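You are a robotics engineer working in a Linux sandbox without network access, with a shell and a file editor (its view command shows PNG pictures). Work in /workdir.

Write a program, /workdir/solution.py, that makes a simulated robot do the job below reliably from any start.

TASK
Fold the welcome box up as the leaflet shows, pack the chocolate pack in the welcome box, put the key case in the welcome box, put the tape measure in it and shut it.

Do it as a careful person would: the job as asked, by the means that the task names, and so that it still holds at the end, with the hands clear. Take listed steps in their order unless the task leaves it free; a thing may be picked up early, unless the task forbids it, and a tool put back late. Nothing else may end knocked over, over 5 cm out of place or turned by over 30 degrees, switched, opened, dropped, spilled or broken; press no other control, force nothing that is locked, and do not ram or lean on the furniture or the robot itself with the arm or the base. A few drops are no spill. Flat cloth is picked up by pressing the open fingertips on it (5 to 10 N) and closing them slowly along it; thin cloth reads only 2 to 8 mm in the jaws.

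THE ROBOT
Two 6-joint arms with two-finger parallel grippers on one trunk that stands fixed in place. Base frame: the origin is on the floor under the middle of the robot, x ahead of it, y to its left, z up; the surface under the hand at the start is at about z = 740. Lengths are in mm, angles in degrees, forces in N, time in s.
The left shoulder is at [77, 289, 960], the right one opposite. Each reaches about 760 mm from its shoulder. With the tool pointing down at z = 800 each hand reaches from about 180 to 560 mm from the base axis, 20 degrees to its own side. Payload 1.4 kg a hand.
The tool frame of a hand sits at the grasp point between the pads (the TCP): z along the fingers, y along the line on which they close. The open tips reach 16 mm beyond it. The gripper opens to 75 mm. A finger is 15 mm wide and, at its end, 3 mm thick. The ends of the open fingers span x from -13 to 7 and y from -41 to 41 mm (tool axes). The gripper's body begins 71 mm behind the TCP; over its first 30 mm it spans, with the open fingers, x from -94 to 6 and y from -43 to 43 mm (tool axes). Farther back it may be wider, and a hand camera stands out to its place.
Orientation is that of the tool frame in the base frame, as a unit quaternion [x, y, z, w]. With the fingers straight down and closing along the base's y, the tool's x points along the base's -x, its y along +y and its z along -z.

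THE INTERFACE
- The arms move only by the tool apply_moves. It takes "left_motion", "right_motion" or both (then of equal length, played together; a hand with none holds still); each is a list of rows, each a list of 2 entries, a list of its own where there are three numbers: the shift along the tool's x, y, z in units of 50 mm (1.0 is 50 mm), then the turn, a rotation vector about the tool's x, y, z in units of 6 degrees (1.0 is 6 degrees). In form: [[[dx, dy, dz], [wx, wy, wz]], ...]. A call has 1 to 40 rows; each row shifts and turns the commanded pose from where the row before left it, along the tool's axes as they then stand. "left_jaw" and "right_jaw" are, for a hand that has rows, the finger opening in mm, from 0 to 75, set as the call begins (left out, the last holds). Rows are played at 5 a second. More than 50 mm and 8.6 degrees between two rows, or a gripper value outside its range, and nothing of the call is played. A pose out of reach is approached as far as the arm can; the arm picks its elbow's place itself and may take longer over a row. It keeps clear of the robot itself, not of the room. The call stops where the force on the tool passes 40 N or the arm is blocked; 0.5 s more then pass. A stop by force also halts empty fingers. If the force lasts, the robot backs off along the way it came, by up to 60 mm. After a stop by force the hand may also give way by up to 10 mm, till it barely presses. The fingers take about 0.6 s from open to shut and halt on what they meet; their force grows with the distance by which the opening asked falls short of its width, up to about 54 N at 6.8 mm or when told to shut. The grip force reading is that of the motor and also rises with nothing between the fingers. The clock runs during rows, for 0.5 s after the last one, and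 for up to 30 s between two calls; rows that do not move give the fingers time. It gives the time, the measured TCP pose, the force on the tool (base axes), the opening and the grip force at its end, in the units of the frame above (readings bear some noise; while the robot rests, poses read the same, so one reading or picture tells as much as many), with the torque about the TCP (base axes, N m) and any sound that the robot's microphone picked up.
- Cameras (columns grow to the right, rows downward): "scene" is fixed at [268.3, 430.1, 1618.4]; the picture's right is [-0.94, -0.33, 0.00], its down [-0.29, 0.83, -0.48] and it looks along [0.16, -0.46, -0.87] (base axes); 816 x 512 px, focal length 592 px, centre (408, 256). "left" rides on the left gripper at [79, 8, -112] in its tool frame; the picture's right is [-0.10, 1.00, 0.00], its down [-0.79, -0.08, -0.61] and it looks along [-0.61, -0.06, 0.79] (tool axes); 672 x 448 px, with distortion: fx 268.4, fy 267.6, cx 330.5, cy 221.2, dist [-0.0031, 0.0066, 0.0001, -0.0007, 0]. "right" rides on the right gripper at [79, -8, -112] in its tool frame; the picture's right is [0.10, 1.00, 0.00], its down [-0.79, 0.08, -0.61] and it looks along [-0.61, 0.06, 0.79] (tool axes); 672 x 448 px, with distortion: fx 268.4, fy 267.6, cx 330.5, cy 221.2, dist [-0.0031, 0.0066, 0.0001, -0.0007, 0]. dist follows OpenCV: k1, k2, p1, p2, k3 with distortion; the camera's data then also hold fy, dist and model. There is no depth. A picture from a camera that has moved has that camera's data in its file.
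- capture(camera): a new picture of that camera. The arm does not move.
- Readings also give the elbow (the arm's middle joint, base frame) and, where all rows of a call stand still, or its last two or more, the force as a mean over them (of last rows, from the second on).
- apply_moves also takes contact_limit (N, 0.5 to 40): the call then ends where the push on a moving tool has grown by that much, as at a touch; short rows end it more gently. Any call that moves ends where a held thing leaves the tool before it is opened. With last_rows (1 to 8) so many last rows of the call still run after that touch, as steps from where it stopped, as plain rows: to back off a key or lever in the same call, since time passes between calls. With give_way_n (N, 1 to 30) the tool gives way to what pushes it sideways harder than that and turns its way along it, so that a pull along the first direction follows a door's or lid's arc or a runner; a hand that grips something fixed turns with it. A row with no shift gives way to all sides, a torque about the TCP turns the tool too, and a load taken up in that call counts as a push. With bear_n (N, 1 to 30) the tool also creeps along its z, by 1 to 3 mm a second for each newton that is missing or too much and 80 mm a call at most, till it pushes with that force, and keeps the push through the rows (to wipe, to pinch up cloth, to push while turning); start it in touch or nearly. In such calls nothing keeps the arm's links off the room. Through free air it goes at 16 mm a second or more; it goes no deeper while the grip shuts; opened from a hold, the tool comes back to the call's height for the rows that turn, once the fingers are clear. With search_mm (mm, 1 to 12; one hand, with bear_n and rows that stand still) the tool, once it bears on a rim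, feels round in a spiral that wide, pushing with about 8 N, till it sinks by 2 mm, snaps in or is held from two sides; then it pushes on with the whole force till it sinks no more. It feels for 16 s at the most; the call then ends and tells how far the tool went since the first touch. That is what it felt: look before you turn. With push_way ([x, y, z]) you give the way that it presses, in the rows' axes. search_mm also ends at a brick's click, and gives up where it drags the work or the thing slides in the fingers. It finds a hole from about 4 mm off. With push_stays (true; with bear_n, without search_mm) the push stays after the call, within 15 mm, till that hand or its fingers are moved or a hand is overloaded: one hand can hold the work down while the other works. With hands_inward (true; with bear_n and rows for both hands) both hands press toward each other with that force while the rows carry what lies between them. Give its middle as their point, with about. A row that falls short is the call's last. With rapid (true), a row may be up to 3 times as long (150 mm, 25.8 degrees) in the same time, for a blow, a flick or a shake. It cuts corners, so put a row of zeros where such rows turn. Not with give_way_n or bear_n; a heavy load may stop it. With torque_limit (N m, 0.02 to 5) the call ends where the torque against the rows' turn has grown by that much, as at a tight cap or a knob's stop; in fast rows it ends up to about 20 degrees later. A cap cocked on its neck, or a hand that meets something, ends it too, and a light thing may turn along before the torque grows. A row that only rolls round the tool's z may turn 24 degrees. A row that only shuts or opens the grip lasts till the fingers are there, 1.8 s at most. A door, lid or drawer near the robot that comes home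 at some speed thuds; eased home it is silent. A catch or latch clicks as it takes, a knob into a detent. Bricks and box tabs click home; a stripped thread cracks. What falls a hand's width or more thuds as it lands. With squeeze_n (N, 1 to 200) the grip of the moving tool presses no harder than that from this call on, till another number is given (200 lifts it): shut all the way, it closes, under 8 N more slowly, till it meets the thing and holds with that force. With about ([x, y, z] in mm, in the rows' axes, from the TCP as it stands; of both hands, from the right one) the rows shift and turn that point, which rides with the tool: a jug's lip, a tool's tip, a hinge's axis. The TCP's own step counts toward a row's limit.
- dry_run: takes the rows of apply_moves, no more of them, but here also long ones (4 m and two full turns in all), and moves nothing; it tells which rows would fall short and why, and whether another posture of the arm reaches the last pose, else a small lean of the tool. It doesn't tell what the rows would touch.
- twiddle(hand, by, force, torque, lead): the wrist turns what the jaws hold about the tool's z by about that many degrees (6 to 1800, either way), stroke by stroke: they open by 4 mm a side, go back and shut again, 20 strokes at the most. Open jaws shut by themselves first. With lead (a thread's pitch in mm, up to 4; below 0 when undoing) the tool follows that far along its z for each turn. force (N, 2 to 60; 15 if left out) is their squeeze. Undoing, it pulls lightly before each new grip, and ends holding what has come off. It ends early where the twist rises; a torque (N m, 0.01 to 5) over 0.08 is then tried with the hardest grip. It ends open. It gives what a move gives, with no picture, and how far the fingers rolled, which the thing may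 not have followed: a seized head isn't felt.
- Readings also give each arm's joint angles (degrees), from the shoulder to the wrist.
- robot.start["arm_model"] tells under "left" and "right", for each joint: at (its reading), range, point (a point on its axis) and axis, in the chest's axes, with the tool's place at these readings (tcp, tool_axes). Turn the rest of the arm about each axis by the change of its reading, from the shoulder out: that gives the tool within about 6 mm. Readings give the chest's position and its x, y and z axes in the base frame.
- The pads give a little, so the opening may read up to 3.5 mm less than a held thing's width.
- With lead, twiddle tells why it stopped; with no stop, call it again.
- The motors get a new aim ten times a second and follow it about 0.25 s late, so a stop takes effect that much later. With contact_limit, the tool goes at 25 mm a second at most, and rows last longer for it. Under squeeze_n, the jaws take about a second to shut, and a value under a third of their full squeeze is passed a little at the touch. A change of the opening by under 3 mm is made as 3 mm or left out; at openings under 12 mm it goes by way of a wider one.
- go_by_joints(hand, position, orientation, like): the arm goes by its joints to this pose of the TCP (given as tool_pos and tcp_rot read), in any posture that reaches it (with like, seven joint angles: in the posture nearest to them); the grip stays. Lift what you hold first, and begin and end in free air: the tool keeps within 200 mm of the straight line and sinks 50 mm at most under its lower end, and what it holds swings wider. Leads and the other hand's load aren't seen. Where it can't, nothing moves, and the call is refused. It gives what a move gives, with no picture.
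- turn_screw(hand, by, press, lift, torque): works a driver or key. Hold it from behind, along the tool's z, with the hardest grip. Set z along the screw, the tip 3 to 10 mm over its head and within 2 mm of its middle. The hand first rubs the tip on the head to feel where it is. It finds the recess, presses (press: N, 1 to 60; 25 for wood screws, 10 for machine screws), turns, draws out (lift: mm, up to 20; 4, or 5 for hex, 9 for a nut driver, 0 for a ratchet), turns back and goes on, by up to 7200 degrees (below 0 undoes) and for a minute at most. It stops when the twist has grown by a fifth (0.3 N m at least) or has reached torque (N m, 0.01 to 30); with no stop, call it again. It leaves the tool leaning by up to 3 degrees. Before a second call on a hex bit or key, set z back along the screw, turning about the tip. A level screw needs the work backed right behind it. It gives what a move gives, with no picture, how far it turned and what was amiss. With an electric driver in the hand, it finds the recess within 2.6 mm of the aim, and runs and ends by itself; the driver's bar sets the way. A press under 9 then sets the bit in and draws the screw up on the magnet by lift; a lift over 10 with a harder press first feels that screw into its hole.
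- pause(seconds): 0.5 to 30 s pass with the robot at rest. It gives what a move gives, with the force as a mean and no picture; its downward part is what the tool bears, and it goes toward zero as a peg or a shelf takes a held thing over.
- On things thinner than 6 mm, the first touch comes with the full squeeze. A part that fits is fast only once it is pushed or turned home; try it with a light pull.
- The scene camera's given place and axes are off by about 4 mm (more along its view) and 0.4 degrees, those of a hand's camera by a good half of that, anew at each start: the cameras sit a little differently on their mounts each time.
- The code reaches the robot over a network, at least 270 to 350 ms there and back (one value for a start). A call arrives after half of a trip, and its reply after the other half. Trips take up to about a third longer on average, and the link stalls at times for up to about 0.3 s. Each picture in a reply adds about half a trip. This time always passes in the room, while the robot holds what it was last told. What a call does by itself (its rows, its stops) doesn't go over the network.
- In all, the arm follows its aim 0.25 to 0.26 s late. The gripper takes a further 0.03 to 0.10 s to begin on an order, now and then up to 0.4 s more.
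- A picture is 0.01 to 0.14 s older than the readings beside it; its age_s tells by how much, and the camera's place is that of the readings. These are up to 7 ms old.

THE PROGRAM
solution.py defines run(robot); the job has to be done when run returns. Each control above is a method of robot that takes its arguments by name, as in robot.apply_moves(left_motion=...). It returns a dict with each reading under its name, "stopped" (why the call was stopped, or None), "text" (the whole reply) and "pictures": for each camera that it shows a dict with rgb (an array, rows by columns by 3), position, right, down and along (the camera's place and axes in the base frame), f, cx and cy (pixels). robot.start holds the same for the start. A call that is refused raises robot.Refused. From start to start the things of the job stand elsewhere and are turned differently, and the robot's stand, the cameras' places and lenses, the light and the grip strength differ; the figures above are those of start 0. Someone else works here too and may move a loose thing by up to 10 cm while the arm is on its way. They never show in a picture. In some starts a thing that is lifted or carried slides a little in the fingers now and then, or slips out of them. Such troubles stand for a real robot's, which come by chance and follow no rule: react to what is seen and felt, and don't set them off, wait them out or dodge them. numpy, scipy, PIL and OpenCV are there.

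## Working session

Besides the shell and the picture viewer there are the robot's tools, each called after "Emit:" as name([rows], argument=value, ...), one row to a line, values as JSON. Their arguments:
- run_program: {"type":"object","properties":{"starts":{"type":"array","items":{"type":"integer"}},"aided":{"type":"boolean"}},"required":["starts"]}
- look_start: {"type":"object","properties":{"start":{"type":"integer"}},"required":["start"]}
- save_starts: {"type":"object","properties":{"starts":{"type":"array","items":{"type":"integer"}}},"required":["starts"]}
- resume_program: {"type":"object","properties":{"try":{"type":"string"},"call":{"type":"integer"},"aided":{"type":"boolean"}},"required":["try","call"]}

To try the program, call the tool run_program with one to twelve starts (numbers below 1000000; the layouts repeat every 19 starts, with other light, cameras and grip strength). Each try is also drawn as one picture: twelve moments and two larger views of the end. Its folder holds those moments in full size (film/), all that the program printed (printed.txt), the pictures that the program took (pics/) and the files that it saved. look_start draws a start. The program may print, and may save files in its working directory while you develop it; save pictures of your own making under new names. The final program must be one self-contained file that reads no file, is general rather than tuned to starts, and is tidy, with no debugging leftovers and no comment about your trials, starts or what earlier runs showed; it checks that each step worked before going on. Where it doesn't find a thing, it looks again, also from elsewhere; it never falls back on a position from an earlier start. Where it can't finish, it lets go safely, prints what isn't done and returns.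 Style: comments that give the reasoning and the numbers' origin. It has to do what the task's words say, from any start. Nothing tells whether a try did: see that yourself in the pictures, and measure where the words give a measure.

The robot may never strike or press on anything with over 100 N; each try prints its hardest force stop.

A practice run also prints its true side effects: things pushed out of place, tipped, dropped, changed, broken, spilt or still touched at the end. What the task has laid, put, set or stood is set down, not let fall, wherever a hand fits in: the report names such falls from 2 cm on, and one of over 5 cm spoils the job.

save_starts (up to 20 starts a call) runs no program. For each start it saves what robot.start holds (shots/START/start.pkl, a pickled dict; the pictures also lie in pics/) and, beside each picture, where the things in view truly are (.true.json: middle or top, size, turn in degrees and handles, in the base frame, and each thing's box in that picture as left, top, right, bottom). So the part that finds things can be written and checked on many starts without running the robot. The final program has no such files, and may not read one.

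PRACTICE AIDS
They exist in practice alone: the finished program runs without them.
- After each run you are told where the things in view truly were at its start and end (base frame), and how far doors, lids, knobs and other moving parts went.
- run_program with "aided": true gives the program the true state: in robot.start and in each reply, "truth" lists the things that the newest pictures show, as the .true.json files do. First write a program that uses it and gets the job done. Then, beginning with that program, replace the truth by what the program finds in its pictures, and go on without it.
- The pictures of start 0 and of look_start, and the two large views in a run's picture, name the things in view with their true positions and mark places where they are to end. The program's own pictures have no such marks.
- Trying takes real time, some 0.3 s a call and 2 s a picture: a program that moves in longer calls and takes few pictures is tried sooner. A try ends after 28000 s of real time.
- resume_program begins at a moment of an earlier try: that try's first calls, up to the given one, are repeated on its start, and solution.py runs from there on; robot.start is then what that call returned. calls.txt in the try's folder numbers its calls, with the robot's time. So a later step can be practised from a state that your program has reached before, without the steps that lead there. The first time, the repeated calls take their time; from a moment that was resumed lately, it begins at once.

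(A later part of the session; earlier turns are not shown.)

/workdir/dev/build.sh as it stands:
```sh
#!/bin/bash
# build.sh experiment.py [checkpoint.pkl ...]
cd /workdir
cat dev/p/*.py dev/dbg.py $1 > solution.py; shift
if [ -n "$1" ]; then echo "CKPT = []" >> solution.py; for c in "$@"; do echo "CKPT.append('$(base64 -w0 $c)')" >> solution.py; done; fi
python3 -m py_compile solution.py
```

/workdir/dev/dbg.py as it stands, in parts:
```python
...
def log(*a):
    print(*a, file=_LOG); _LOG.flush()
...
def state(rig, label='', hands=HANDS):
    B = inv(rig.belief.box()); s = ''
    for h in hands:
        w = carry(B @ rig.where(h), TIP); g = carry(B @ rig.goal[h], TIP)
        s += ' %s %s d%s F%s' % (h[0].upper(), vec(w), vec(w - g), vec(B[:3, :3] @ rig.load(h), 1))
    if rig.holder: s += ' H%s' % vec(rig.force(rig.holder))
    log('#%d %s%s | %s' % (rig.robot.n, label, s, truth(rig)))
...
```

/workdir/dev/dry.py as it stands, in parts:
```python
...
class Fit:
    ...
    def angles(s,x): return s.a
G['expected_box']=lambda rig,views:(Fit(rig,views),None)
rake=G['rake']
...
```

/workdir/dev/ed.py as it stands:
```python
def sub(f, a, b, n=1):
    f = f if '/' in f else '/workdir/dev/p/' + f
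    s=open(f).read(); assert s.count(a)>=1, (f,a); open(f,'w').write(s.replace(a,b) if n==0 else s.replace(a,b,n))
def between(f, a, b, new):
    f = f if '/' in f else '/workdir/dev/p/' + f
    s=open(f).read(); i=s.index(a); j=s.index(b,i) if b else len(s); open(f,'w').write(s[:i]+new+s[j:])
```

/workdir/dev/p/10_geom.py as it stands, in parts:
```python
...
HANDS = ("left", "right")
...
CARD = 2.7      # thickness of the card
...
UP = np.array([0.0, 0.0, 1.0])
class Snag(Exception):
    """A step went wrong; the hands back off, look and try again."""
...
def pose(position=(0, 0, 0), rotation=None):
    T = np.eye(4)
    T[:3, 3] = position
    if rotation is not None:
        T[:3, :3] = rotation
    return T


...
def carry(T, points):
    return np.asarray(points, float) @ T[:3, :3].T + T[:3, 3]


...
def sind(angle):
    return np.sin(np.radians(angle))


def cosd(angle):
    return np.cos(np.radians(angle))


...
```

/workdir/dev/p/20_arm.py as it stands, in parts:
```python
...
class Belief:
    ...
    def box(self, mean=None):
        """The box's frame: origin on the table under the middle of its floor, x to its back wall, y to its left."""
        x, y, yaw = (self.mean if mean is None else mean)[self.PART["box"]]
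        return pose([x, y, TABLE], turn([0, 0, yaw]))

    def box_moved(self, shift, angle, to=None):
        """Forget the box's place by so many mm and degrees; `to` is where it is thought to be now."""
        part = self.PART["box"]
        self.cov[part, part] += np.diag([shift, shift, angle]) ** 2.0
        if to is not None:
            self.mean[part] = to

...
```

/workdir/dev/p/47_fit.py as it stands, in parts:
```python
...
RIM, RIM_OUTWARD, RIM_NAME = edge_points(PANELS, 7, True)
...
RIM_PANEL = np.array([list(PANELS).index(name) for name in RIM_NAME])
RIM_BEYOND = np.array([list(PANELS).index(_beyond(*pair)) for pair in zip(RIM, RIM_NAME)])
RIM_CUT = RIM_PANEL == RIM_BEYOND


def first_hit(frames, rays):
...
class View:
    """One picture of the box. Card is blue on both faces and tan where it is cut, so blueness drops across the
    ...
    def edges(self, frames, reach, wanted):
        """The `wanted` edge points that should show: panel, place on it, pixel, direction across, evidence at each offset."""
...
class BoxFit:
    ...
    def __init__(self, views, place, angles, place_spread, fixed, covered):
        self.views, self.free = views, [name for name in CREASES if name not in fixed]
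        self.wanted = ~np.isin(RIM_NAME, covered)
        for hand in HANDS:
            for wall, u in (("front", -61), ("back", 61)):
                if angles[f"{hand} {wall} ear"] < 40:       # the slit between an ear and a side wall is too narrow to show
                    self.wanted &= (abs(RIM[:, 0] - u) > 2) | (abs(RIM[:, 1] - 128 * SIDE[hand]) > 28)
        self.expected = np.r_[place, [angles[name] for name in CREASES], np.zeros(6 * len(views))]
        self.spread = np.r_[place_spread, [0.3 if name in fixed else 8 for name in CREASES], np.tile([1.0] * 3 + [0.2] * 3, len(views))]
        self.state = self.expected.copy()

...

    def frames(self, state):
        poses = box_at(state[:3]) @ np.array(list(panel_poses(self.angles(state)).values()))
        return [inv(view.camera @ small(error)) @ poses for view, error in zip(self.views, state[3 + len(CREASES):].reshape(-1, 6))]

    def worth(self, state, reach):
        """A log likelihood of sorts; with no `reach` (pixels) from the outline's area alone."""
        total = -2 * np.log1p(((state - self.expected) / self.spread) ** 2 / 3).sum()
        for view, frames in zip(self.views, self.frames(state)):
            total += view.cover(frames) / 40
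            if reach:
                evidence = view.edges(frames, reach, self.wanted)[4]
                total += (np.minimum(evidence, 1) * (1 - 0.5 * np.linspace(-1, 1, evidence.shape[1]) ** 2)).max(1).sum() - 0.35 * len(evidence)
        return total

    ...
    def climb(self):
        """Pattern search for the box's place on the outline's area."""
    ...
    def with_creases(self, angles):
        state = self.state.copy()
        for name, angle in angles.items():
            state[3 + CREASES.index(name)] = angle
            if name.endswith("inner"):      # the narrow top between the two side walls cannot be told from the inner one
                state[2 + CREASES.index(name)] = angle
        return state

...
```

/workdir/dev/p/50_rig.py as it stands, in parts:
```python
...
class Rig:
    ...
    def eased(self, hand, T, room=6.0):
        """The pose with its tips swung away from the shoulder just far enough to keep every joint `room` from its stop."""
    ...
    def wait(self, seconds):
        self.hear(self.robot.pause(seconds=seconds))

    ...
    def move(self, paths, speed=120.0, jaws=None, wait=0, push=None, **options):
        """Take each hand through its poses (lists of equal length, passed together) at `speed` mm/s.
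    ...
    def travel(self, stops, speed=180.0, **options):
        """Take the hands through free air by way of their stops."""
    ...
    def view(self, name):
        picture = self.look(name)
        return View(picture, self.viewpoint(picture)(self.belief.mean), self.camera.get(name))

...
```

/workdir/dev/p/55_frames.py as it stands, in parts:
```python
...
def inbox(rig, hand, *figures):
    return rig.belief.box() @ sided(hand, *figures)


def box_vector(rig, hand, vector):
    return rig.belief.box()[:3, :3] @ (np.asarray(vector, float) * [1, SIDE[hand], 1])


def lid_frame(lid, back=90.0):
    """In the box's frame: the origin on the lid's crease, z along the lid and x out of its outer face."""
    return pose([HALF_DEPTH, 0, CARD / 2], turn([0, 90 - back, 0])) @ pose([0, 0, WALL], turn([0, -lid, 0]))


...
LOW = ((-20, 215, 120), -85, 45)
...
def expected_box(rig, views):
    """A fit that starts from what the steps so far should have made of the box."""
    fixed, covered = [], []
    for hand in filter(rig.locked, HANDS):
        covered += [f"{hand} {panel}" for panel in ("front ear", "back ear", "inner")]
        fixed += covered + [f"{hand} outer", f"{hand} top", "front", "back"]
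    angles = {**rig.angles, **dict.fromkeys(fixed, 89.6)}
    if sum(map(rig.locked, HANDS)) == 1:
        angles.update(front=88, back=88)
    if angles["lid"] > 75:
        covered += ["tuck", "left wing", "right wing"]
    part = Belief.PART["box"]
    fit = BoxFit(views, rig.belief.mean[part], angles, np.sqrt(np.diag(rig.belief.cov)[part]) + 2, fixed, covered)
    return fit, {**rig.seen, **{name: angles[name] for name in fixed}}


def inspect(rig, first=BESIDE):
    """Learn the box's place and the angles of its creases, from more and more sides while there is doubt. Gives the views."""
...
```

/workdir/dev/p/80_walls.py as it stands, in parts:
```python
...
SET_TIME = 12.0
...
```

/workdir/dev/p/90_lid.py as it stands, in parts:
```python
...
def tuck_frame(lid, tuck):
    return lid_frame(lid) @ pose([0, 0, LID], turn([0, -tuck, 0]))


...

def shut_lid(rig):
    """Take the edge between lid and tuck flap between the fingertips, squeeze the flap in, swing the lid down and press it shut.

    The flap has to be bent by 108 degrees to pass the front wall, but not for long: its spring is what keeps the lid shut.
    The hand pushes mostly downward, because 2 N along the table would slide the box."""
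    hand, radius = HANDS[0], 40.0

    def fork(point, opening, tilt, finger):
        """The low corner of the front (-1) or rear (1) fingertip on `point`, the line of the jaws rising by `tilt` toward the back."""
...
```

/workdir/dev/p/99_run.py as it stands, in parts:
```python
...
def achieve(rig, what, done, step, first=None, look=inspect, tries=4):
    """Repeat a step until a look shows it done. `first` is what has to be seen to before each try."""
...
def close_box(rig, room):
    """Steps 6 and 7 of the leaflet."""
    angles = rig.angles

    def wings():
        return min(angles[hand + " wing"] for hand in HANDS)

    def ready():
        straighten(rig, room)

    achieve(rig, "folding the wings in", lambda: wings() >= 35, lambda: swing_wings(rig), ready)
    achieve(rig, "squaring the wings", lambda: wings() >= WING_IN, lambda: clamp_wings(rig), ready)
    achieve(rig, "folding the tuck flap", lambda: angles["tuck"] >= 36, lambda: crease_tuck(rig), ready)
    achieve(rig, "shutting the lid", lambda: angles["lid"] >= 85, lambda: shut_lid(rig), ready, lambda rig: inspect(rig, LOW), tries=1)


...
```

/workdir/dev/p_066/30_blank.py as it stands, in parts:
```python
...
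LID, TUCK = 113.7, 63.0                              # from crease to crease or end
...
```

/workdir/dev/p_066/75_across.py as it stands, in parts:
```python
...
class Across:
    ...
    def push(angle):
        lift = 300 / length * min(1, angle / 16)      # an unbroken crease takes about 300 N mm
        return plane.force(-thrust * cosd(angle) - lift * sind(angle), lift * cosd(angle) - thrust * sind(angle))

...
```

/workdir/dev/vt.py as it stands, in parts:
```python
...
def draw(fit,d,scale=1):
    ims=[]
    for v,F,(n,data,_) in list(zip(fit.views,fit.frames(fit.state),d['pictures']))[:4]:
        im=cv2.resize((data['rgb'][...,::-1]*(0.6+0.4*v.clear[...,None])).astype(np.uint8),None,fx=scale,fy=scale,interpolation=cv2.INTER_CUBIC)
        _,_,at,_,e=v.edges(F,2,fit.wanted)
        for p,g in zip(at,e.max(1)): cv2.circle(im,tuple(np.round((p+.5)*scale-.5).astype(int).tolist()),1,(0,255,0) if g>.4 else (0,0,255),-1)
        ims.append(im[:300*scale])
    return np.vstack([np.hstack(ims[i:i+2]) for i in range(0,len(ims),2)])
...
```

View /tmp/a.png

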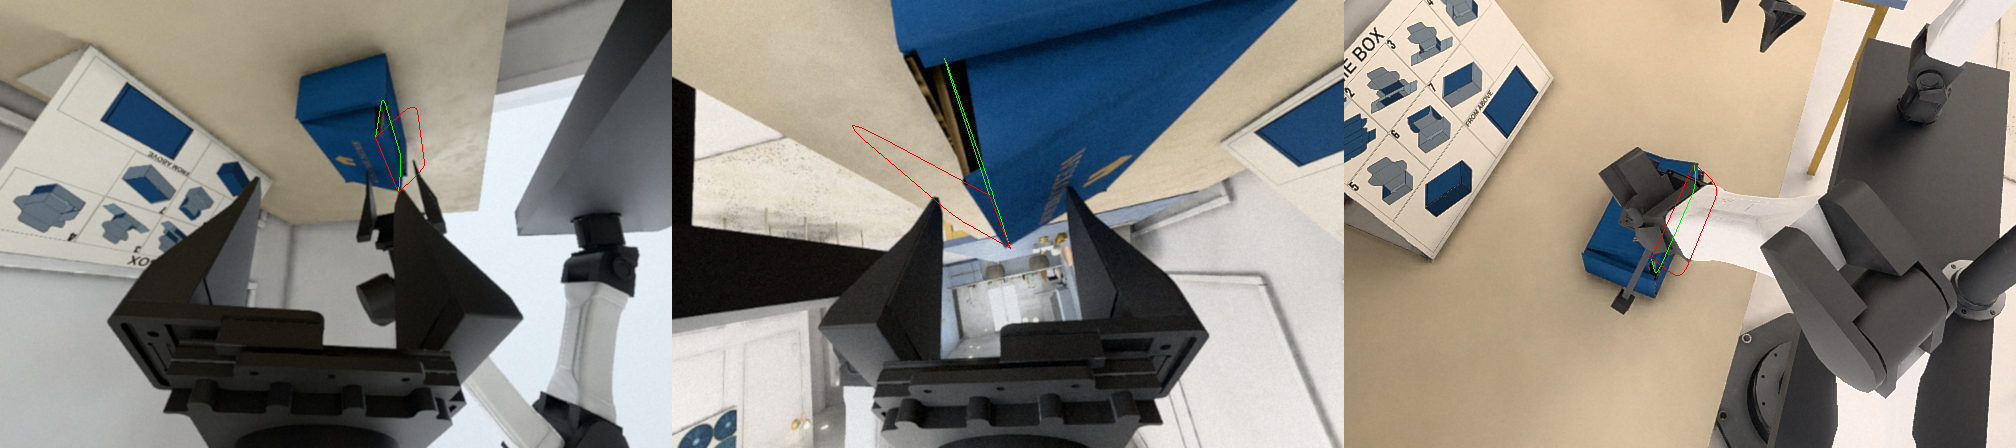

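```bash
cd /workdir; cat > /tmp/new.py <<'EOF'
import sys; sys.path.insert(0,'dev')
from ed import *
between('90_lid.py','def shut_lid(rig):',None,'''FORK = 40.0     # how far from the tuck flap's crease the fingertips bear on the flap and on the lid


def fork(rig, point, opening, tilt, finger):
    """The low corner of the left hand's front (-1) or rear (1) fingertip on `point`, the jaws' line rising by `tilt` to the back."""
    middle = point - finger * opening / 2 * np.array([cosd(tilt), 0, sind(tilt)])
    return inbox(rig, "left", (middle[0], 20, middle[2]), -90, 42, 90 + tilt) @ pose([-6, 0, 0])


def on_lid(rig, lid, opening, tilt, off=CARD / 2):
    return fork(rig, carry(lid_frame(lid), [off, 0, LID - FORK]), opening, tilt, 1)


def flap_is_inside(rig, lid):
    """Whether the half shut box's outline fits better with the tuck flap behind the front wall than sticking out."""
    fit = expected_box(rig, [rig.view(hand) for hand in HANDS])[0]
    fit.state = fit.with_creases({"lid": lid, "tuck": 104})
    fit.climb()
    areas = [sum(map(View.cover, fit.views, fit.frames(fit.with_creases({"tuck": tuck})))) for tuck in (104, 75, 60, 45)]
    log('flap', np.round(areas - areas[0]), fit.state[:3] - fit.expected[:3])  # dev
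    return np.argmax(areas) == 0


def tuck_in(rig):
    """Take the edge between lid and tuck flap between the fingertips, squeeze the flap in and swing the lid down.

    The flap has to be bent by 108 degrees to pass the front wall, but not for long: its spring is what keeps the lid shut.
    The hand pushes mostly downward, because 2 N along the table would slide the box."""
    hand = "left"

    def on_tuck(lid, tuck, opening, tilt, off=CARD / 2):
        return fork(rig, carry(tuck_frame(lid, tuck), [off, 0, FORK]), opening, tilt, -1)

    def squeezed(lid, tuck, opening):
        return on_tuck(lid, tuck, opening, lid + tuck / 2 - 88)

    def firmer(least, most_back=2.5):
        back, _, up = rig.firmer(hand) @ rig.belief.box()[:3, :3]
        return box_vector(rig, hand, (np.clip(back, 0, most_back), 0, np.clip(up, -10, -least)))

    # At first only the front fingertip pushes. It slides freely, so it has to follow the angles at which the two creases'
    # springs balance its push. Each has about 4 N mm a degree.
    lid, tuck = rig.angles["lid"], rig.angles["tuck"]
    tucks, tilts = np.linspace(tuck, 90, 6), np.linspace(12, 0, 6)
    lids = np.minimum(lid + 1.1 * (tucks - tuck) * (1 + LID * cosd(tucks) / FORK), 50)
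    pushes = [box_vector(rig, hand, -4 * (t - tuck) / FORK * tuck_frame(a, t)[:3, 0]) for a, t in zip(lids, tucks)]
    rig.travel({hand: [rig.eased(hand, on_tuck(lid, tuck, 60, 12, 30) @ pose([0, 0, -70])), on_tuck(lid, tuck, 60, 12, 20)]}, jaws={hand: 60})
    rig.angles.update(lid=30, tuck=66)      # what they spring back to if this fails
    rig.move({hand: [on_tuck(a, t, 60, tilt) for a, t, tilt in zip(lids, tucks, tilts)]}, 70, push={hand: pushes})
    state(rig, 'in', [hand])  # dev
    taken = lids[-1] + 4
    for tuck, opening in ((104, 50), (117, 42)):
        rig.move({hand: squeezed(taken, tuck, opening)}, 90, jaws={hand: opening}, push={hand: firmer(3.5)})
        state(rig, str(tuck), [hand])  # dev
    for lids in np.linspace(taken, 65, 7)[1:].reshape(3, 2):
        rig.move({hand: [squeezed(a, 117, 42) for a in lids]}, 110, push={hand: firmer(3)})
        state(rig, 'lid %d' % lids[1], [hand])  # dev
    # The flap's end is now 15 mm below the front wall's top.
    for lid, opening, tilt in ((68, 52, 25), (70, 70, 8)):
        rig.move({hand: on_lid(rig, lid, opening, tilt)}, 100, jaws={hand: opening}, push={hand: firmer(3, 0)})
        state(rig, 'open', [hand])  # dev
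    if not flap_is_inside(rig, 70):
        raise Snag("the tuck flap stayed outside")


def shut_lid(rig):
    """Bring the tuck flap in, unless it is, and keep the lid pressed down with the rear fingertip until its crease has set."""
    hand = "left"
    if rig.angles["lid"] < 65:
        tuck_in(rig)
    else:
        rig.travel({hand: [rig.eased(hand, on_lid(rig, 70, 70, 8, off)) for off in (90, 10)]}, jaws={hand: 70})
    rig.angles.update(lid=90, tuck=90)
    # The front finger is kept high and outside, where it cannot land on the front wall.
    rig.move({hand: [on_lid(rig, a, 70, tilt) for a, tilt in ((76, 0), (83, -6), (90, -10))]}, 60, push={hand: [-5 * UP] * 3})
    state(rig, 'down', [hand])  # dev
    rig.move({}, push={hand: -12 * UP})
    rig.wait(SET_TIME)
    rig.move({}, push={hand: np.zeros(3)})
    rig.move({hand: on_lid(rig, 90, 70, -10, 70)}, 80)
    state(rig, 'left', [hand])  # dev
    rig.belief.box_moved(6, 4)
''')
sub('99_run.py','''    achieve(rig, "shutting the lid", lambda: angles["lid"] >= 85, lambda: shut_lid(rig), ready, lambda rig: inspect(rig, LOW), tries=1)''',
'''    achieve(rig, "shutting the lid", lambda: angles["lid"] >= 87, lambda: shut_lid(rig), lambda: angles["lid"] > 15 or ready(),
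            lambda rig: inspect(rig, LOW))''')
sub('55_frames.py','''    if angles["lid"] > 75:
        covered += ["tuck", "left wing", "right wing"]
''','')
sub('47_fit.py','''        self.wanted = ~np.isin(RIM_NAME, covered)
''','''        self.bare = ~np.isin(RIM_NAME, covered)
''')
sub('47_fit.py','self.wanted &= (abs','self.bare &= (abs')
sub('47_fit.py','''    def frames(self, state):''','''    def wanted(self, state):
        """The edge points to look for. A shut lid's flaps lie close behind the walls."""
        return self.bare & ~RIM_ON_FLAP if self.angles(state)["lid"] > 75 else self.bare

    def frames(self, state):''')
sub('47_fit.py','view.edges(frames, reach, self.wanted)[4]','view.edges(frames, reach, self.wanted(state))[4]')
sub('47_fit.py','= view.edges(frames, reach, self.wanted)\n','= view.edges(frames, reach, self.wanted(self.state))\n')
sub('47_fit.py','RIM_CUT = RIM_PANEL == RIM_BEYOND\n','RIM_CUT = RIM_PANEL == RIM_BEYOND\nRIM_ON_FLAP = np.isin(RIM_NAME, ["tuck", "left wing", "right wing"])\n')
EOF
python3 /tmp/new.py; sed -i 's/v.edges(F,2,fit.wanted)/v.edges(F,2,fit.wanted(fit.state))/' dev/vt.py; sed -i "s/^G\['expected_box'\]=/G['flap_is_inside']=lambda *a:True; G['expected_box']=/" dev/dry.py; dev/build.sh dev/stub.py; python3 dev/dry.py 0 4 2>&1 | tail -3 | cut -c1-220; python3 dev/vt.py runs/074_start0/d497_box.pkl runs/075_start0/d4*_box.pkl runs/076_start0/d497_box.pkl
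```

```text
4
  aside tape measure [ 587.  266. -149.] [508.  352.  -23.4]
tight joints: {}
start0/d497 [ 0.8  0.  -0.5] q0.95  t3.1 Rw=88+3 
start0/d496 [ 0.3 -0.1  0.4] q0.96  t3.1 Lw=88-5 
start0/d497 [ 1.1 -0.2  0.3] q0.98  t0.2 lid=91-3 
```

```bash
cd /workdir; cat dev/p/85_items.py
```

```text
# ---------------------------------------------------------------- the things to be packed

def item_outline(name, place):
    return item_corners(name, place)[:, :2]


def note_items(rig, view, least):
    """Note where a view shows things on the table whose outline fits at least so well. Gives their names."""
    seen = set()
    for name in ITEMS:
        if name not in rig.packed:
            place, fit = locate_item(view.picture, view.camera, name)
            if fit >= least:
                rig.items[name] = place
                seen.add(name)
            noted(rig, view, name, place, fit, least)  # dev
    return seen


# Tips, yaw and pitch from which a hand looks over the far, the near and the outer part of its half of the table.
OVERVIEWS = [((370, 300, 260), 0, 14), ((280, 300, 260), 0, 0), ((340, 450, 260), 20, 14), ((420, 220, 280), -10, 28)]


def find_items(rig, *names):
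    """Look for things: from where the cameras are, then from one overview after another."""
    missing = set(names)
    hands = sorted(HANDS, key=lambda hand: -SIDE[hand] * sum(rig.items[name][1] for name in names if name in rig.items))
    for figures in (None, *OVERVIEWS):
        if figures:
            rig.travel({hand: rig.eased(hand, pose(TABLE * UP) @ sided(hand, *figures)) for hand in HANDS},
                       jaws=dict.fromkeys(HANDS, 75), wait=1)
        for camera in (*hands, "scene") if figures else (hands[0], "scene"):
            # The best false match, on the leaflet's print, fits by 0.47; a thing in full view by 0.7 or more.
            missing -= note_items(rig, rig.view(camera), 0.62)
            if not missing:
                return
    raise GiveUp("finding the " + " and the ".join(sorted(missing)))


def shows_inside(rig, view, name):
    """How much of a thing's colour a view shows within the box's rim, as a share of the thing's whole face."""
    shape, B = view.picture.blue.shape, rig.belief.box()
    rim = carry(B, [[u, v, WALL] for u in (-HALF_DEPTH, HALF_DEPTH) for v in (-95, 95)])
    face = item_corners(name, place_of(B) + [0, 0, 90], [CARD + THICKNESS * (len(rig.packed) + 1)])
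    rim, face = (silhouette(view.picture, view.camera, corners, shape) for corners in (rim, face))
    colour = cv2.morphologyEx((item_evidence(view.picture, view.camera, name) > 0).astype(np.uint8), cv2.MORPH_OPEN, np.ones((3, 3)))
    return colour[rim].sum() / max(face.sum(), 1)


def check_packed(rig, name):
    """Look whether the thing lies in the box; if not, where else."""
    shares = [shows_inside(rig, view, name) for view in inspect(rig)[:2]]
    log('inside', name, np.round(shares, 2).tolist(), known(rig, name))  # dev
    if min(shares) > 0.25:
        rig.packed.append(name)
        rig.items.pop(name, None)
    else:
        find_items(rig, name)


def grip_at(point, yaw, pitch):
    return resting(point, attitude(yaw, pitch))


def off_shelf(T):
    """How far camera, gripper and wrist stay from the shelf that bears the arms, which reaches x = 160 and z = 919."""
    points = carry(T, [[79, 0, -112], [-94, 0, -86], [0, 0, -150], [0, 0, -230]])
    return (np.hypot(np.maximum(points[:, 0] - 160, 0), np.maximum(points[:, 2] - 919, 0)) - [30, 25, 55, 55]).min()


def choose_grip(rig, name, place, failed):
    """The hand, yaw and pitch that take the thing across its width with the least lean; None if it is out of reach."""
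    length, width = ITEMS[name][:2]
    hand = "left" if place[1] > rig.belief.box()[1, 3] else "right"
    poses = panel_poses(rig.angles)
    points, _, owners = edge_points(PANELS, 15, True)
    card = carry(rig.belief.box(), [carry(poses[owner], point) for point, owner in zip(points, owners)])
    best = (-np.inf, None)
    for pitch in (0, 10, 20, 30, 40):
        for yaw in (place[2] + np.arange(0, 360, 90 if length == width else 180) + 180) % 360 - 180:
            low, high = (grip_at([*place[:2], TABLE + z], yaw, pitch) for z in (3, 60))
            room = min(rig.posture(hand, low)[1], rig.posture(hand, high)[1], off_shelf(low) / 2, 16)
            # The corners of the gripper's body and the camera have to stay off the box.
            body = carry(low, [[x, y, -70] for x in (-94, -45, 6) for y in (-60, 60)] + [[90, 0, -115]])
            clear = min(np.linalg.norm(body[:, None] - card, axis=2).min(), 35)
            again = sum((abs(yaw - y) < 30) * (1 + (pitch == p)) for _, y, p in failed)
            worth = room - abs(pitch - 10) / 10 + clear / 4 - 5 * again
            if room > 3 and worth > best[0]:
                best = (worth, (hand, yaw, pitch))
    return best[1]


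def rake(rig, name, place, to):
    """Pull a thing that lies too far out toward `to`, with the half open fingers set down behind it."""
    hand = "left" if place[1] > rig.belief.box()[1, 3] else "right"
    way = unit(np.r_[place[:2] - to, 0])
    behind = ((item_outline(name, place) - place[:2]) @ way[:2]).max()
    yaw, stroke = np.degrees(np.arctan2(way[1], way[0])), np.linalg.norm(place[:2] - to)

    def fork(distance, height):
        return grip_at([*(place[:2] + distance * way[:2]), TABLE + height], yaw, pitch)

    for pitch in range(20, 61, 5):
        if min(rig.posture(hand, fork(behind + 32, z))[1] for z in (3, 45)) > 5:
            break
    rig.travel({hand: [rig.eased(hand, fork(0, 130)), fork(behind + 32, 45)]}, jaws={hand: 28})
    rig.move({hand: [fork(behind + 32, 4), fork(behind + 8 - stroke, 4), fork(behind + 22 - stroke, 6)]}, 70)
    rig.move({hand: fork(behind + 22 - stroke, 60)})
    rig.travel({hand: rig.eased(hand, fork(-stroke, 150))})


def pick(rig, name, room):
    """Take a thing and lift it by 3 cm. Gives the hand and its pitch."""
    width, squeeze = ITEMS[name][1:3]
    for _ in range(6):
        before = rig.items[name]
        grip = choose_grip(rig, name, before, room.failed[name])
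        if grip is None:
            rake(rig, name, before, room.spot(name))
            find_items(rig, name)
            continue
        hand, yaw, pitch = grip
        hover = grip_at([*before[:2], TABLE + 60], yaw, pitch)
        far = np.linalg.norm(gap(rig.goal[hand], hover)[:3]) > 40 or np.linalg.norm(gap(rig.goal[hand], hover)[3:]) > 30
        rig.travel({hand: [rig.eased(hand, pose(60 * UP) @ hover)] * int(far) + [hover]}, jaws={hand: 75}, wait=1)
        # The thing may have been moved meanwhile, so it only counts as found when it is seen from right above.
        if name not in note_items(rig, rig.view(hand), 0.72):
            rig.travel({hand: rig.eased(hand, pose(120 * UP) @ hover)})
            find_items(rig, name)
            continue
        place, step = rig.items[name], 90 if ITEMS[name][0] == width else 180
        yaw += (place[2] - yaw + step / 2) % step - step / 2
        if np.linalg.norm(place[:2] - before[:2]) < 20 and abs(yaw - grip[1]) < 15:
            break
    else:
        raise Snag(f"the {name} could not be reached")
    room.failed[name].append(grip)
    rig.move({hand: grip_at([*place[:2], TABLE + 26], yaw, pitch)})
    rig.settle(hand, within=1.2)
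    rig.move({hand: grip_at([*place[:2], TABLE + 3], yaw, pitch)}, 60)
    rig.move({hand: rig.goal[hand]}, jaws={hand: 0}, wait=12, squeeze_n=squeeze)
    state(rig, 'grip %.1f %.1f' % (rig.width(hand), rig.reply[hand + '_grip_force']), [hand])  # dev
    if abs(rig.width(hand) - width + 1) > 5:
        raise Snag(f"the fingers missed the {name}")
    rig.move({hand: pose(27 * UP) @ rig.goal[hand]}, 80, holding=True)
    check_held(rig, hand, name)
    room.failed[name].clear()
    return hand, pitch


def check_held(rig, hand, name):
    if rig.width(hand) < ITEMS[name][1] - 7:
        raise Snag(f"the {name} slipped out of the fingers")


def set_down(rig, hand, name, T, rise):
    """Lower the held thing from just above T until it lies, let it go and rise."""
    rig.settle(hand, within=1.2)
    check_held(rig, hand, name)
    rig.move({hand: pose(-2 * UP) @ T}, 30)
    state(rig, 'down', [hand])  # dev
    rig.move({}, jaws={hand: ITEMS[name][1] + 9}, wait=3)
    rig.move({hand: [pose(20 * UP) @ T, rig.eased(hand, pose(rise * UP) @ T)]}, squeeze_n=200)


class Workspace:
    """Where the box is folded, and a map of the table that tells how far each place is from all that is yet to be swept."""

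    CELL, CORNER = 4.0, np.array([0.0, -800.0])

    def __init__(self, rig):
        self.rig, self.failed = rig, {name: [] for name in ITEMS}      # the grips that did not get a thing up
        x, _, yaw = place_of(rig.belief.box())
        # The arms fold best about 400 mm ahead; a blank that lies farther out is a sign of a table that begins farther out.
        ahead, self.nearest = max(400.0, x - 45), max(300.0, x - 70)
        self.turned, self.home = np.array([ahead, 0, 90 if yaw > 0 else -90]), np.array([ahead + 5, 0, 0])

    def swept(self):
        """Outlines of what the card and the fingers that lift its flaps will still cover of the table."""
        def drawn(place, lines):
            return [carry(box_at(place), [[*p[:2], 0] for p in line])[:, :2] for line in lines]

        rig, here = self.rig, place_of(self.rig.belief.box())
        outlines = drawn(here, [[(-70, -115), (70, -115), (70, 115), (-70, 115)]])
        if rig.angles["front"] < 40:
            outlines += drawn(self.turned, [[(300, -45), (365, -45), (365, 45), (300, 45)]])
            for place in swing_places(here, self.turned):
                outlines += drawn(place, [line for *_, line in PANELS.values()])
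            here = self.turned
        for hand in HANDS:
            if rig.angles[hand + " outer"] < 35:
                outlines += drawn(self.home, [[(u, v * SIDE[hand]) for u, v in ((-45, 0), (45, 0), (45, 305), (-45, 305))]])
                for place in np.linspace(here, self.home, 10):
                    outlines += drawn(place, [PANELS[f"{hand} {panel}"][3] for panel in ("outer", "top", "inner")])
        return outlines

    def distances(self, outlines):
        free = np.ones((250, 400), np.uint8)
        for outline in outlines:
            cv2.fillConvexPoly(free, cv2.convexHull(np.round((outline - self.CORNER) / self.CELL).astype(np.int32)[:, ::-1].copy()), 0)
        return self.CELL * cv2.distanceTransform(free, cv2.DIST_L2, 5)

    def in_the_way(self, margin):
        room = self.distances(self.swept())
        return [name for name, place in self.rig.items.items()
                if (room[self.distances([item_outline(name, place)]) == 0] < margin).any()]

    def spot(self, name):
        """The nearest place that is clear for this thing and within easy reach."""
        place = self.rig.items[name]
        others = [item_outline(other, p) for other, p in self.rig.items.items() if other != name]
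        x, y = self.CELL * np.mgrid[:250, :400] + self.CORNER[:, None, None]
        room = np.minimum(self.distances(self.swept()), self.distances(others) - 12) - np.hypot(*ITEMS[name][:2]) / 2
        reach = np.hypot(x - 60, y - 300 * np.sign(place[1] - self.rig.belief.box()[1, 3]))
        lack = np.maximum(22 - room, 0) + np.maximum(reach - 450, 0) + np.maximum(self.nearest - x, 0)
        best = np.unravel_index((np.hypot(x - place[0], y - place[1]) + 20 * lack).argmin(), x.shape)
        return np.array([x[best], y[best]])


def bring(rig, hand, name, stops, T, rise):
    """Carry a thing by way of `stops` and set it down at T. After a snag it is put back rather than let fall."""
    taken = pose(-27 * UP) @ rig.goal[hand]
    if taken[0, 3] < 295:       # away from the shelf first, or the camera would swing into it
        stops = [pose([300 - taken[0, 3], 0, 0]) @ rig.goal[hand]] + stops
    try:
        carry_level(rig, hand, stops)
        set_down(rig, hand, name, T, rise)
    except Snag:
        if abs(rig.width(hand) - ITEMS[name][1] + 1) < 5:
            up = max(TABLE + 96 - rig.tip(hand)[2], 0)
            carry_level(rig, hand, [pose(up * UP) @ rig.goal[hand], pose(93 * UP) @ taken, pose(10 * UP) @ taken])
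            set_down(rig, hand, name, taken, 130)
        raise


def set_aside(rig, name, room):
    """Move a thing out of the blank's way, carrying it low."""
    hand, pitch = pick(rig, name, room)
    spot = room.spot(name)
    yaw = np.degrees(np.arctan2(spot[1] - 300 * SIDE[hand], spot[0] - 60)) - 30 * SIDE[hand]
    T = grip_at([*spot, TABLE + 3], yaw, pitch)
    bring(rig, hand, name, [pose(27 * UP) @ T, pose(10 * UP) @ T], T, 130)
    rig.move({}, jaws={hand: 75}, wait=1)


def carry_level(rig, hand, stops):
    """Carry a thing by way of these poses; the hand only turns about the upright, and never through its blind side."""
    path, last = [], rig.goal[hand]
    for T in stops:
        was, now = [(np.degrees(np.arctan2(-P[0, 1], P[1, 1])) + 40 * SIDE[hand] + 180) % 360 for P in (last, T)]
        for t in (0.25, 0.5, 0.75, 1):
            path.append(rig.eased(hand, tip_at((1 - t) * carry(last, TIP) + t * carry(T, TIP),
                                               turn(t * (now - was) * UP) @ last[:3, :3]), 2))
        last = T
    rig.move({hand: path}, 130, holding=True)


def pack(rig, name, room):
    """Lay a thing along the middle of the box, on top of those that are in it."""
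    hand, pitch = pick(rig, name, room)

    def over(v, z):
        return grip_at(carry(rig.belief.box(), [4, v * SIDE[hand], z]), place_of(rig.belief.box())[2] - 90 * SIDE[hand], pitch)

    # The thing is brought low to the box's side and lifted only there, so that it would not fall far.
    beside = np.clip(carry(inv(rig.belief.box()), rig.tip(hand))[1] * SIDE[hand], 185, 200)
    height = CARD + THICKNESS * len(rig.packed) + 3
    bring(rig, hand, name, [over(beside, 32), over(beside - 10, 96), over(0, 96), over(0, height + 14)], over(0, height), 105 - height)
```

Emit:
run_program(starts=[1,4,11,16], aided=true)

```text
start 1: the program ran to its end; ended at 1052 s after 470 calls; force stops 0; side effects: none; picture: runs/077_start1/film.png
truly, at the start (base frame, mm): welcome box middle [394.0, -95.0, 741.0], turned -72.0 degrees; chocolate pack middle [463.0, -464.0, 748.0], turned -21.0 degrees; welcome box inside top [398.0, -94.0, 743.0], turned -72.0 degrees; key case middle [566.0, 205.0, 748.0], turned 32.0 degrees; tape measure middle [651.0, 312.0, 748.0], turned -134.0 degrees; welcome box front wall middle [306.0, -125.0, 741.0], turned to 0.0 degrees (shut 90.0, open 0.0); welcome box right front ear middle [347.0, -244.0, 741.0], turned to -0.0 degrees (shut 90.0, open 0.0); welcome box right outer wall middle [438.0, -226.0, 741.0], turned to -0.0 degrees (shut 90.0, open 0.0); welcome box right wall top middle [450.0, -262.0, 741.0], turned to 0.0 degrees (shut 90.0, open 0.0); welcome box back wall middle [483.0, -66.0, 741.0], turned to -0.0 degrees (shut 90.0, open 0.0); welcome box right back ear middle [521.0, -186.0, 741.0], turned to 0.0 degrees (shut 90.0, open 0.0); welcome box right inner wall middle [461.0, -298.0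, 741.0], turned to 0.0 degrees (shut 90.0, open 0.0); welcome box left front ear middle [267.0, -5.0, 741.0], turned to -0.0 degrees (shut 90.0, open 0.0); welcome box left outer wall middle [350.0, 36.0, 741.0], turned to -0.0 degrees (shut 90.0, open 0.0); welcome box left back ear middle [442.0, 54.0, 741.0], turned to 0.0 degrees (shut 90.0, open 0.0); welcome box left wall top middle [338.0, 71.0, 741.0], turned to 0.0 degrees (shut 90.0, open 0.0)
truly, at the end (base frame, mm): welcome box middle [423.0, 3.0, 741.0], turned -90.0 degrees; welcome box right wall top middle [424.0, -98.0, 810.0], turned to 91.1 degrees (shut 90.0, open 0.0); welcome box left wall top middle [423.0, 103.0, 810.0], turned to 90.7 degrees (shut 90.0, open 0.0); welcome box right outer wall middle [424.0, -101.0, 776.0], turned to 89.6 degrees (shut 90.0, open 0.0); welcome box left outer wall middle [423.0, 106.0, 776.0], turned to 89.6 degrees (shut 90.0, open 0.0); welcome box right lid wing middle [425.0, -87.0, 783.0], turned to 94.7 degrees (shut 90.0, open 0.0); welcome box right inner wall middle [424.0, -94.0, 776.0], turned to 88.3 degrees (shut 90.0, open 0.0); welcome box left inner wall middle [423.0, 99.0, 776.0], turned to 88.7 degrees (shut 90.0, open 0.0); welcome box lid middle [424.0, 3.0, 808.0], turned to 91.2 degrees (shut 90.0, open 0.0); welcome box front wall middle [364.0, 2.0, 776.0], turned to 89.3 degrees (shut 90.0, open 0.0); welcome box back wall middle [482.0, 3.0, 776.0], turned to 91.1 degrees (shut 90.0, open 0.0)
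truly, parts that move: welcome box front wall turns from 90 (shut) to 0 (open) degrees: 0 at the start, 0 to 141 on the way, 89.3 at the end; welcome box right front ear turns from 90 (shut) to 0 (open) degrees: -0 at the start, -12.5 to 150.4 on the way, 89.5 at the end; welcome box right outer wall turns from 90 (shut) to 0 (open) degrees: -0 at the start, -0 to 90.4 on the way, 89.6 at the end; welcome box right wall top turns from 90 (shut) to 0 (open) degrees: 0 at the start, 0 to 99.6 on the way, 91.1 at the end; welcome box back wall turns from 90 (shut) to 0 (open) degrees: -0 at the start, -0 to 144.7 on the way, 91.1 at the end; welcome box right back ear turns from 90 (shut) to 0 (open) degrees: 0 at the start, -22.7 to 149 on the way, 89.5 at the end; welcome box right inner wall turns from 90 (shut) to 0 (open) degrees: 0 at the start, -7.6 to 99.1 on the way, 88.3 at the end; welcome box left front ear turns from 90 (shut) to 0 (open) degrees: -0 at the start, -12.5 to 151.5 on the way, 89.5 at the end

start 4: the program ran to its end; ended at 598 s after 249 calls; force stops 1, the hardest at 40 N; side effects: none; picture: runs/077_start4/film.png
truly, at the start (base frame, mm): welcome box middle [330.0, 34.0, 741.0], turned -86.0 degrees; chocolate pack middle [320.0, -344.0, 748.0], turned 159.0 degrees; welcome box inside top [334.0, 35.0, 743.0], turned -86.0 degrees; key case middle [581.0, 428.0, 748.0], turned -20.0 degrees; tape measure middle [587.0, 266.0, 748.0], turned -149.0 degrees; welcome box right front ear middle [247.0, -98.0, 741.0], turned to -0.0 degrees (shut 90.0, open 0.0); welcome box front wall middle [237.0, 28.0, 741.0], turned to -0.0 degrees (shut 90.0, open 0.0); welcome box right outer wall middle [340.0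, -103.0, 741.0], turned to -0.0 degrees (shut 90.0, open 0.0); welcome box right wall top middle [343.0, -141.0, 741.0], turned to 0.0 degrees (shut 90.0, open 0.0); welcome box right inner wall middle [345.0, -178.0, 741.0], turned to 0.0 degrees (shut 90.0, open 0.0); welcome box right back ear middle [431.0, -85.0, 741.0], turned to 0.0 degrees (shut 90.0, open 0.0); welcome box back wall middle [423.0, 41.0, 741.0], turned to -0.0 degrees (shut 90.0, open 0.0); welcome box left front ear middle [229.0, 154.0, 741.0], turned to -0.0 degrees (shut 90.0, open 0.0); welcome box left outer wall middle [320.0, 172.0, 741.0], turned to -0.0 degrees (shut 90.0, open 0.0); welcome box left back ear middle [413.0, 167.0, 741.0], turned to 0.0 degrees (shut 90.0, open 0.0); welcome box right lid wing middle [524.0, -70.0, 741.0], turned to 0.0 degrees (shut 90.0, open 0.0)
truly, at the end (base frame, mm): welcome box middle [400.0, 26.0, 799.0], turned -96.0 degrees; chocolate pack middle [320.0, -344.0, 748.0], turned 159.0 degrees; welcome box inside top [402.0, 26.0, 796.0], turned -96.0 degrees; key case middle [581.0, 428.0, 748.0], turned -20.0 degrees; tape measure middle [493.0, 360.0, 748.0], turned 157.0 degrees; welcome box right inner wall middle [380.0, -186.0, 800.0], turned to 0.9 degrees (shut 90.0, open 0.0); welcome box left front ear middle [437.0, 123.0, 841.0], turned to 88.0 degrees (shut 90.0, open 0.0); welcome box right wall top middle [383.0, -149.0, 799.0], turned to 0.9 degrees (shut 90.0, open 0.0); welcome box left wall top middle [469.0, 167.0, 811.0], turned to 55.2 degrees (shut 90.0, open 0.0); welcome box right front ear middle [416.0, -84.0, 843.0], turned to 72.1 degrees (shut 90.0, open 0.0); welcome box left outer wall middle [438.0, 148.0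, 805.0], turned to 49.6 degrees (shut 90.0, open 0.0); welcome box right outer wall middle [386.0, -112.0, 799.0], turned to 0.4 degrees (shut 90.0, open 0.0); welcome box left inner wall middle [484.0, 134.0, 815.0], turned to 47.5 degrees (shut 90.0, open 0.0); welcome box front wall middle [420.0, 24.0, 867.0], turned to 85.0 degrees (shut 90.0, open 0.0); welcome box right back ear middle [434.0, -80.0, 770.0], turned to 85.1 degrees (shut 90.0, open 0.0); welcome box right lid wing middle [527.0, -105.0, 748.0], turned to 9.5 degrees (shut 90.0, open 0.0)
truly, parts that move: welcome box right front ear turns from 90 (shut) to 0 (open) degrees: -0 at the start, -17.3 to 150.1 on the way, 72.1 at the end; welcome box front wall turns from 90 (shut) to 0 (open) degrees: -0 at the start, -0 to 142.7 on the way, 85 at the end; welcome box right outer wall turns from 90 (shut) to 0 (open) degrees: -0 at the start, -0 to 0.4 on the way, 0.4 at the end; welcome box right wall top turns from 90 (shut) to 0 (open) degrees: 0 at the start, 0 to 0.9 on the way, 0.9 at the end; welcome box right inner wall turns from 90 (shut) to 0 (open) degrees: 0 at the start, 0 to 0.9 on the way, 0.9 at the end; welcome box right back ear turns from 90 (shut) to 0 (open) degrees: 0 at the start, -27.9 to 144.8 on the way, 85.1 at the end; welcome box back wall turns from 90 (shut) to 0 (open) degrees: -0 at the start, -0 to 146.7 on the way, 80.9 at the end; welcome box left front ear turns from 90 (shut) to 0 (open) degrees: -0 at the start, -17.3 to 148.6 on the way, 88 at the end
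rolling the left side wall: stopped in row 2 (right hand): the force on the tool passed its limit at 40 N (the readings are from after the stop); the commanded pose is now the measured one; looking again
gave up finding the box again

start 11: the program ran to its end; ended at 1063 s after 480 calls; force stops 0; side effects: none; picture: runs/077_start11/film.png
truly, at the start (base frame, mm): welcome box middle [361.0, 5.0, 741.0], turned -75.0 degrees; chocolate pack middle [364.0, -328.0, 748.0], turned -135.0 degrees; welcome box inside top [365.0, 6.0, 743.0], turned -75.0 degrees; key case middle [660.0, 268.0, 748.0], turned 85.0 degrees; tape measure middle [501.0, 394.0, 748.0], turned -122.0 degrees; welcome box left wall top middle [314.0, 175.0, 741.0], turned to 0.0 degrees (shut 90.0, open 0.0); welcome box left inner wall middle [304.0, 210.0, 741.0], turned to 0.0 degrees (shut 90.0, open 0.0); welcome box left outer wall middle [324.0, 138.0, 741.0], turned to -0.0 degrees (shut 90.0, open 0.0); welcome box left back ear middle [416.0, 151.0, 741.0], turned to 0.0 degrees (shut 90.0, open 0.0); welcome box left front ear middle [239.0, 102.0, 741.0], turned to -0.0 degrees (shut 90.0, open 0.0); welcome box left lid wing middle [509.0, 168.0, 741.0], turned to 0.0 degrees (shut 90.0, open 0.0); welcome box front wall middle [271.0, -20.0, 741.0], turned to 0.0 degrees (shut 90.0, open 0.0); welcome box right front ear middle [306.0, -141.0, 741.0], turned to -0.0 degrees (shut 90.0, open 0.0); welcome box back wall middle [451.0, 30.0, 741.0], turned to -0.0 degrees (shut 90.0, open 0.0); welcome box right outer wall middle [398.0, -128.0, 741.0], turned to -0.0 degrees (shut 90.0, open 0.0); welcome box right wall top middle [408.0, -164.0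, 741.0], turned to 0.0 degrees (shut 90.0, open 0.0)
truly, at the end (base frame, mm): welcome box middle [422.0, -2.0, 741.0], turned -93.0 degrees; welcome box right wall top middle [416.0, -102.0, 810.0], turned to 91.3 degrees (shut 90.0, open 0.0); welcome box left wall top middle [428.0, 98.0, 810.0], turned to 90.9 degrees (shut 90.0, open 0.0); welcome box right outer wall middle [416.0, -106.0, 776.0], turned to 89.6 degrees (shut 90.0, open 0.0); welcome box left outer wall middle [428.0, 101.0, 776.0], turned to 89.6 degrees (shut 90.0, open 0.0); welcome box right lid wing middle [418.0, -93.0, 782.0], turned to 93.7 degrees (shut 90.0, open 0.0); welcome box right inner wall middle [416.0, -99.0, 776.0], turned to 88.1 degrees (shut 90.0, open 0.0); welcome box left inner wall middle [428.0, 94.0, 776.0], turned to 88.5 degrees (shut 90.0, open 0.0); welcome box lid middle [422.0, -2.0, 808.0], turned to 91.2 degrees (shut 90.0, open 0.0); welcome box front wall middle [363.0, 1.0, 776.0], turned to 89.3 degrees (shut 90.0, open 0.0); welcome box tuck flap middle [366.0, 1.0, 775.0], turned to 88.4 degrees (shut 90.0, open 0.0); welcome box back wall middle [480.0, -6.0, 776.0], turned to 91.1 degrees (shut 90.0, open 0.0)
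truly, parts that move: welcome box left wall top turns from 90 (shut) to 0 (open) degrees: 0 at the start, 0 to 97.7 on the way, 90.9 at the end; welcome box left inner wall turns from 90 (shut) to 0 (open) degrees: 0 at the start, -5.9 to 108.3 on the way, 88.5 at the end; welcome box left outer wall turns from 90 (shut) to 0 (open) degrees: -0 at the start, -0 to 90.4 on the way, 89.6 at the end; welcome box left back ear turns from 90 (shut) to 0 (open) degrees: 0 at the start, -22.7 to 146.3 on the way, 89.5 at the end; welcome box left front ear turns from 90 (shut) to 0 (open) degrees: -0 at the start, -17.7 to 150.6 on the way, 89.5 at the end; welcome box left lid wing turns from 90 (shut) to 0 (open) degrees: 0 at the start, -1.5 to 157.8 on the way, 94.3 at the end; welcome box front wall turns from 90 (shut) to 0 (open) degrees: 0 at the start, 0 to 142.9 on the way, 89.3 at the end; welcome box right front ear turns from 90 (shut) to 0 (open) degrees: -0 at the start, -17.7 to 151.8 on the way, 89.5 at the end
packing the key case: stopped in row 16 (left hand): the held thing left the tool; the commanded pose is now the measured one; looking again

start 16: the program ran to its end; ended at 498 s after 184 calls; force stops 0; side effects: none; picture: runs/077_start16/film.png
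truly, at the start (base frame, mm): welcome box middle [460.0, -31.0, 741.0], turned -82.0 degrees; chocolate pack middle [462.0, -382.0, 748.0], turned 10.0 degrees; welcome box inside top [464.0, -31.0, 743.0], turned -82.0 degrees; key case middle [684.0, 239.0, 748.0], turned -138.0 degrees; tape measure middle [435.0, 341.0, 748.0], turned -34.0 degrees; welcome box front wall middle [367.0, -44.0, 741.0], turned to 0.0 degrees (shut 90.0, open 0.0); welcome box right front ear middle [385.0, -169.0, 741.0], turned to -0.0 degrees (shut 90.0, open 0.0); welcome box right outer wall middle [478.0, -168.0, 741.0], turned to -0.0 degrees (shut 90.0, open 0.0); welcome box right wall top middle [483.0, -206.0, 741.0], turned to 0.0 degrees (shut 90.0, open 0.0); welcome box left front ear middle [352.0, 82.0, 741.0], turned to -0.0 degrees (shut 90.0, open 0.0); welcome box right inner wall middle [488.0, -242.0, 741.0], turned to 0.0 degrees (shut 90.0, open 0.0); welcome box left outer wall middle [441.0, 106.0, 741.0], turned to -0.0 degrees (shut 90.0, open 0.0); welcome box right back ear middle [568.0, -144.0, 741.0], turned to 0.0 degrees (shut 90.0, open 0.0); welcome box back wall middle [552.0, -19.0, 741.0], turned to -0.0 degrees (shut 90.0, open 0.0); welcome box left wall top middle [436.0, 143.0, 741.0], turned to 0.0 degrees (shut 90.0, open 0.0); welcome box left back ear middle [534.0, 106.0, 741.0], turned to 0.0 degrees (shut 90.0, open 0.0)
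truly, at the end (base frame, mm): welcome box middle [460.0, -31.0, 741.0], turned -82.0 degrees; chocolate pack middle [462.0, -382.0, 748.0], turned 10.0 degrees; welcome box inside top [464.0, -31.0, 743.0], turned -82.0 degrees; key case middle [684.0, 239.0, 748.0], turned -138.0 degrees; tape measure middle [435.0, 341.0, 748.0], turned -34.0 degrees; welcome box left inner wall middle [431.0, 180.0, 741.0], turned to 0.0 degrees (shut 90.0, open 0.0); welcome box left wall top middle [436.0, 143.0, 741.0], turned to 0.0 degrees (shut 90.0, open 0.0); welcome box right front ear middle [385.0, -169.0, 741.0], turned to -0.0 degrees (shut 90.0, open 0.0); welcome box right inner wall middle [488.0, -242.0, 741.0], turned to 0.0 degrees (shut 90.0, open 0.0); welcome box right wall top middle [483.0, -206.0, 741.0], turned to 0.0 degrees (shut 90.0, open 0.0); welcome box left outer wall middle [441.0, 106.0, 741.0], turned to -0.0 degrees (shut 90.0, open 0.0); welcome box right outer wall middle [478.0, -168.0, 741.0], turned to -0.0 degrees (shut 90.0, open 0.0); welcome box left front ear middle [352.0, 82.0, 741.0], turned to -0.0 degrees (shut 90.0, open 0.0); welcome box left back ear middle [534.0, 106.0, 741.0], turned to 0.0 degrees (shut 90.0, open 0.0); welcome box right back ear middle [568.0, -144.0, 741.0], turned to 0.0 degrees (shut 90.0, open 0.0); welcome box front wall middle [367.0, -44.0, 741.0], turned to 0.0 degrees (shut 90.0, open 0.0)
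truly, parts that move: welcome box front wall turns from 90 (shut) to 0 (open) degrees: 0 at the start, 0 to 0 on the way, 0 at the end; welcome box right front ear turns from 90 (shut) to 0 (open) degrees: -0 at the start, -0 to -0 on the way, -0 at the end; welcome box right outer wall turns from 90 (shut) to 0 (open) degrees: -0 at the start, -0 to -0 on the way, -0 at the end; welcome box right wall top turns from 90 (shut) to 0 (open) degrees: 0 at the start, 0 to 0 on the way, 0 at the end; welcome box left front ear turns from 90 (shut) to 0 (open) degrees: -0 at the start, -0 to -0 on the way, -0 at the end; welcome box right inner wall turns from 90 (shut) to 0 (open) degrees: 0 at the start, 0 to 0 on the way, 0 at the end; welcome box left outer wall turns from 90 (shut) to 0 (open) degrees: -0 at the start, -0 to -0 on the way, -0 at the end; welcome box right back ear turns from 90 (shut) to 0 (open) degrees: 0 at the start, 0 to 0 on the way, 0 at the end
moving the key case aside: the key case could not be reached; looking again
moving the key case aside: the key case could not be reached; looking again
moving the key case aside: the key case could not be reached; looking again
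moving the key case aside: the key case could not be reached; looking again
gave up moving the key case aside
```

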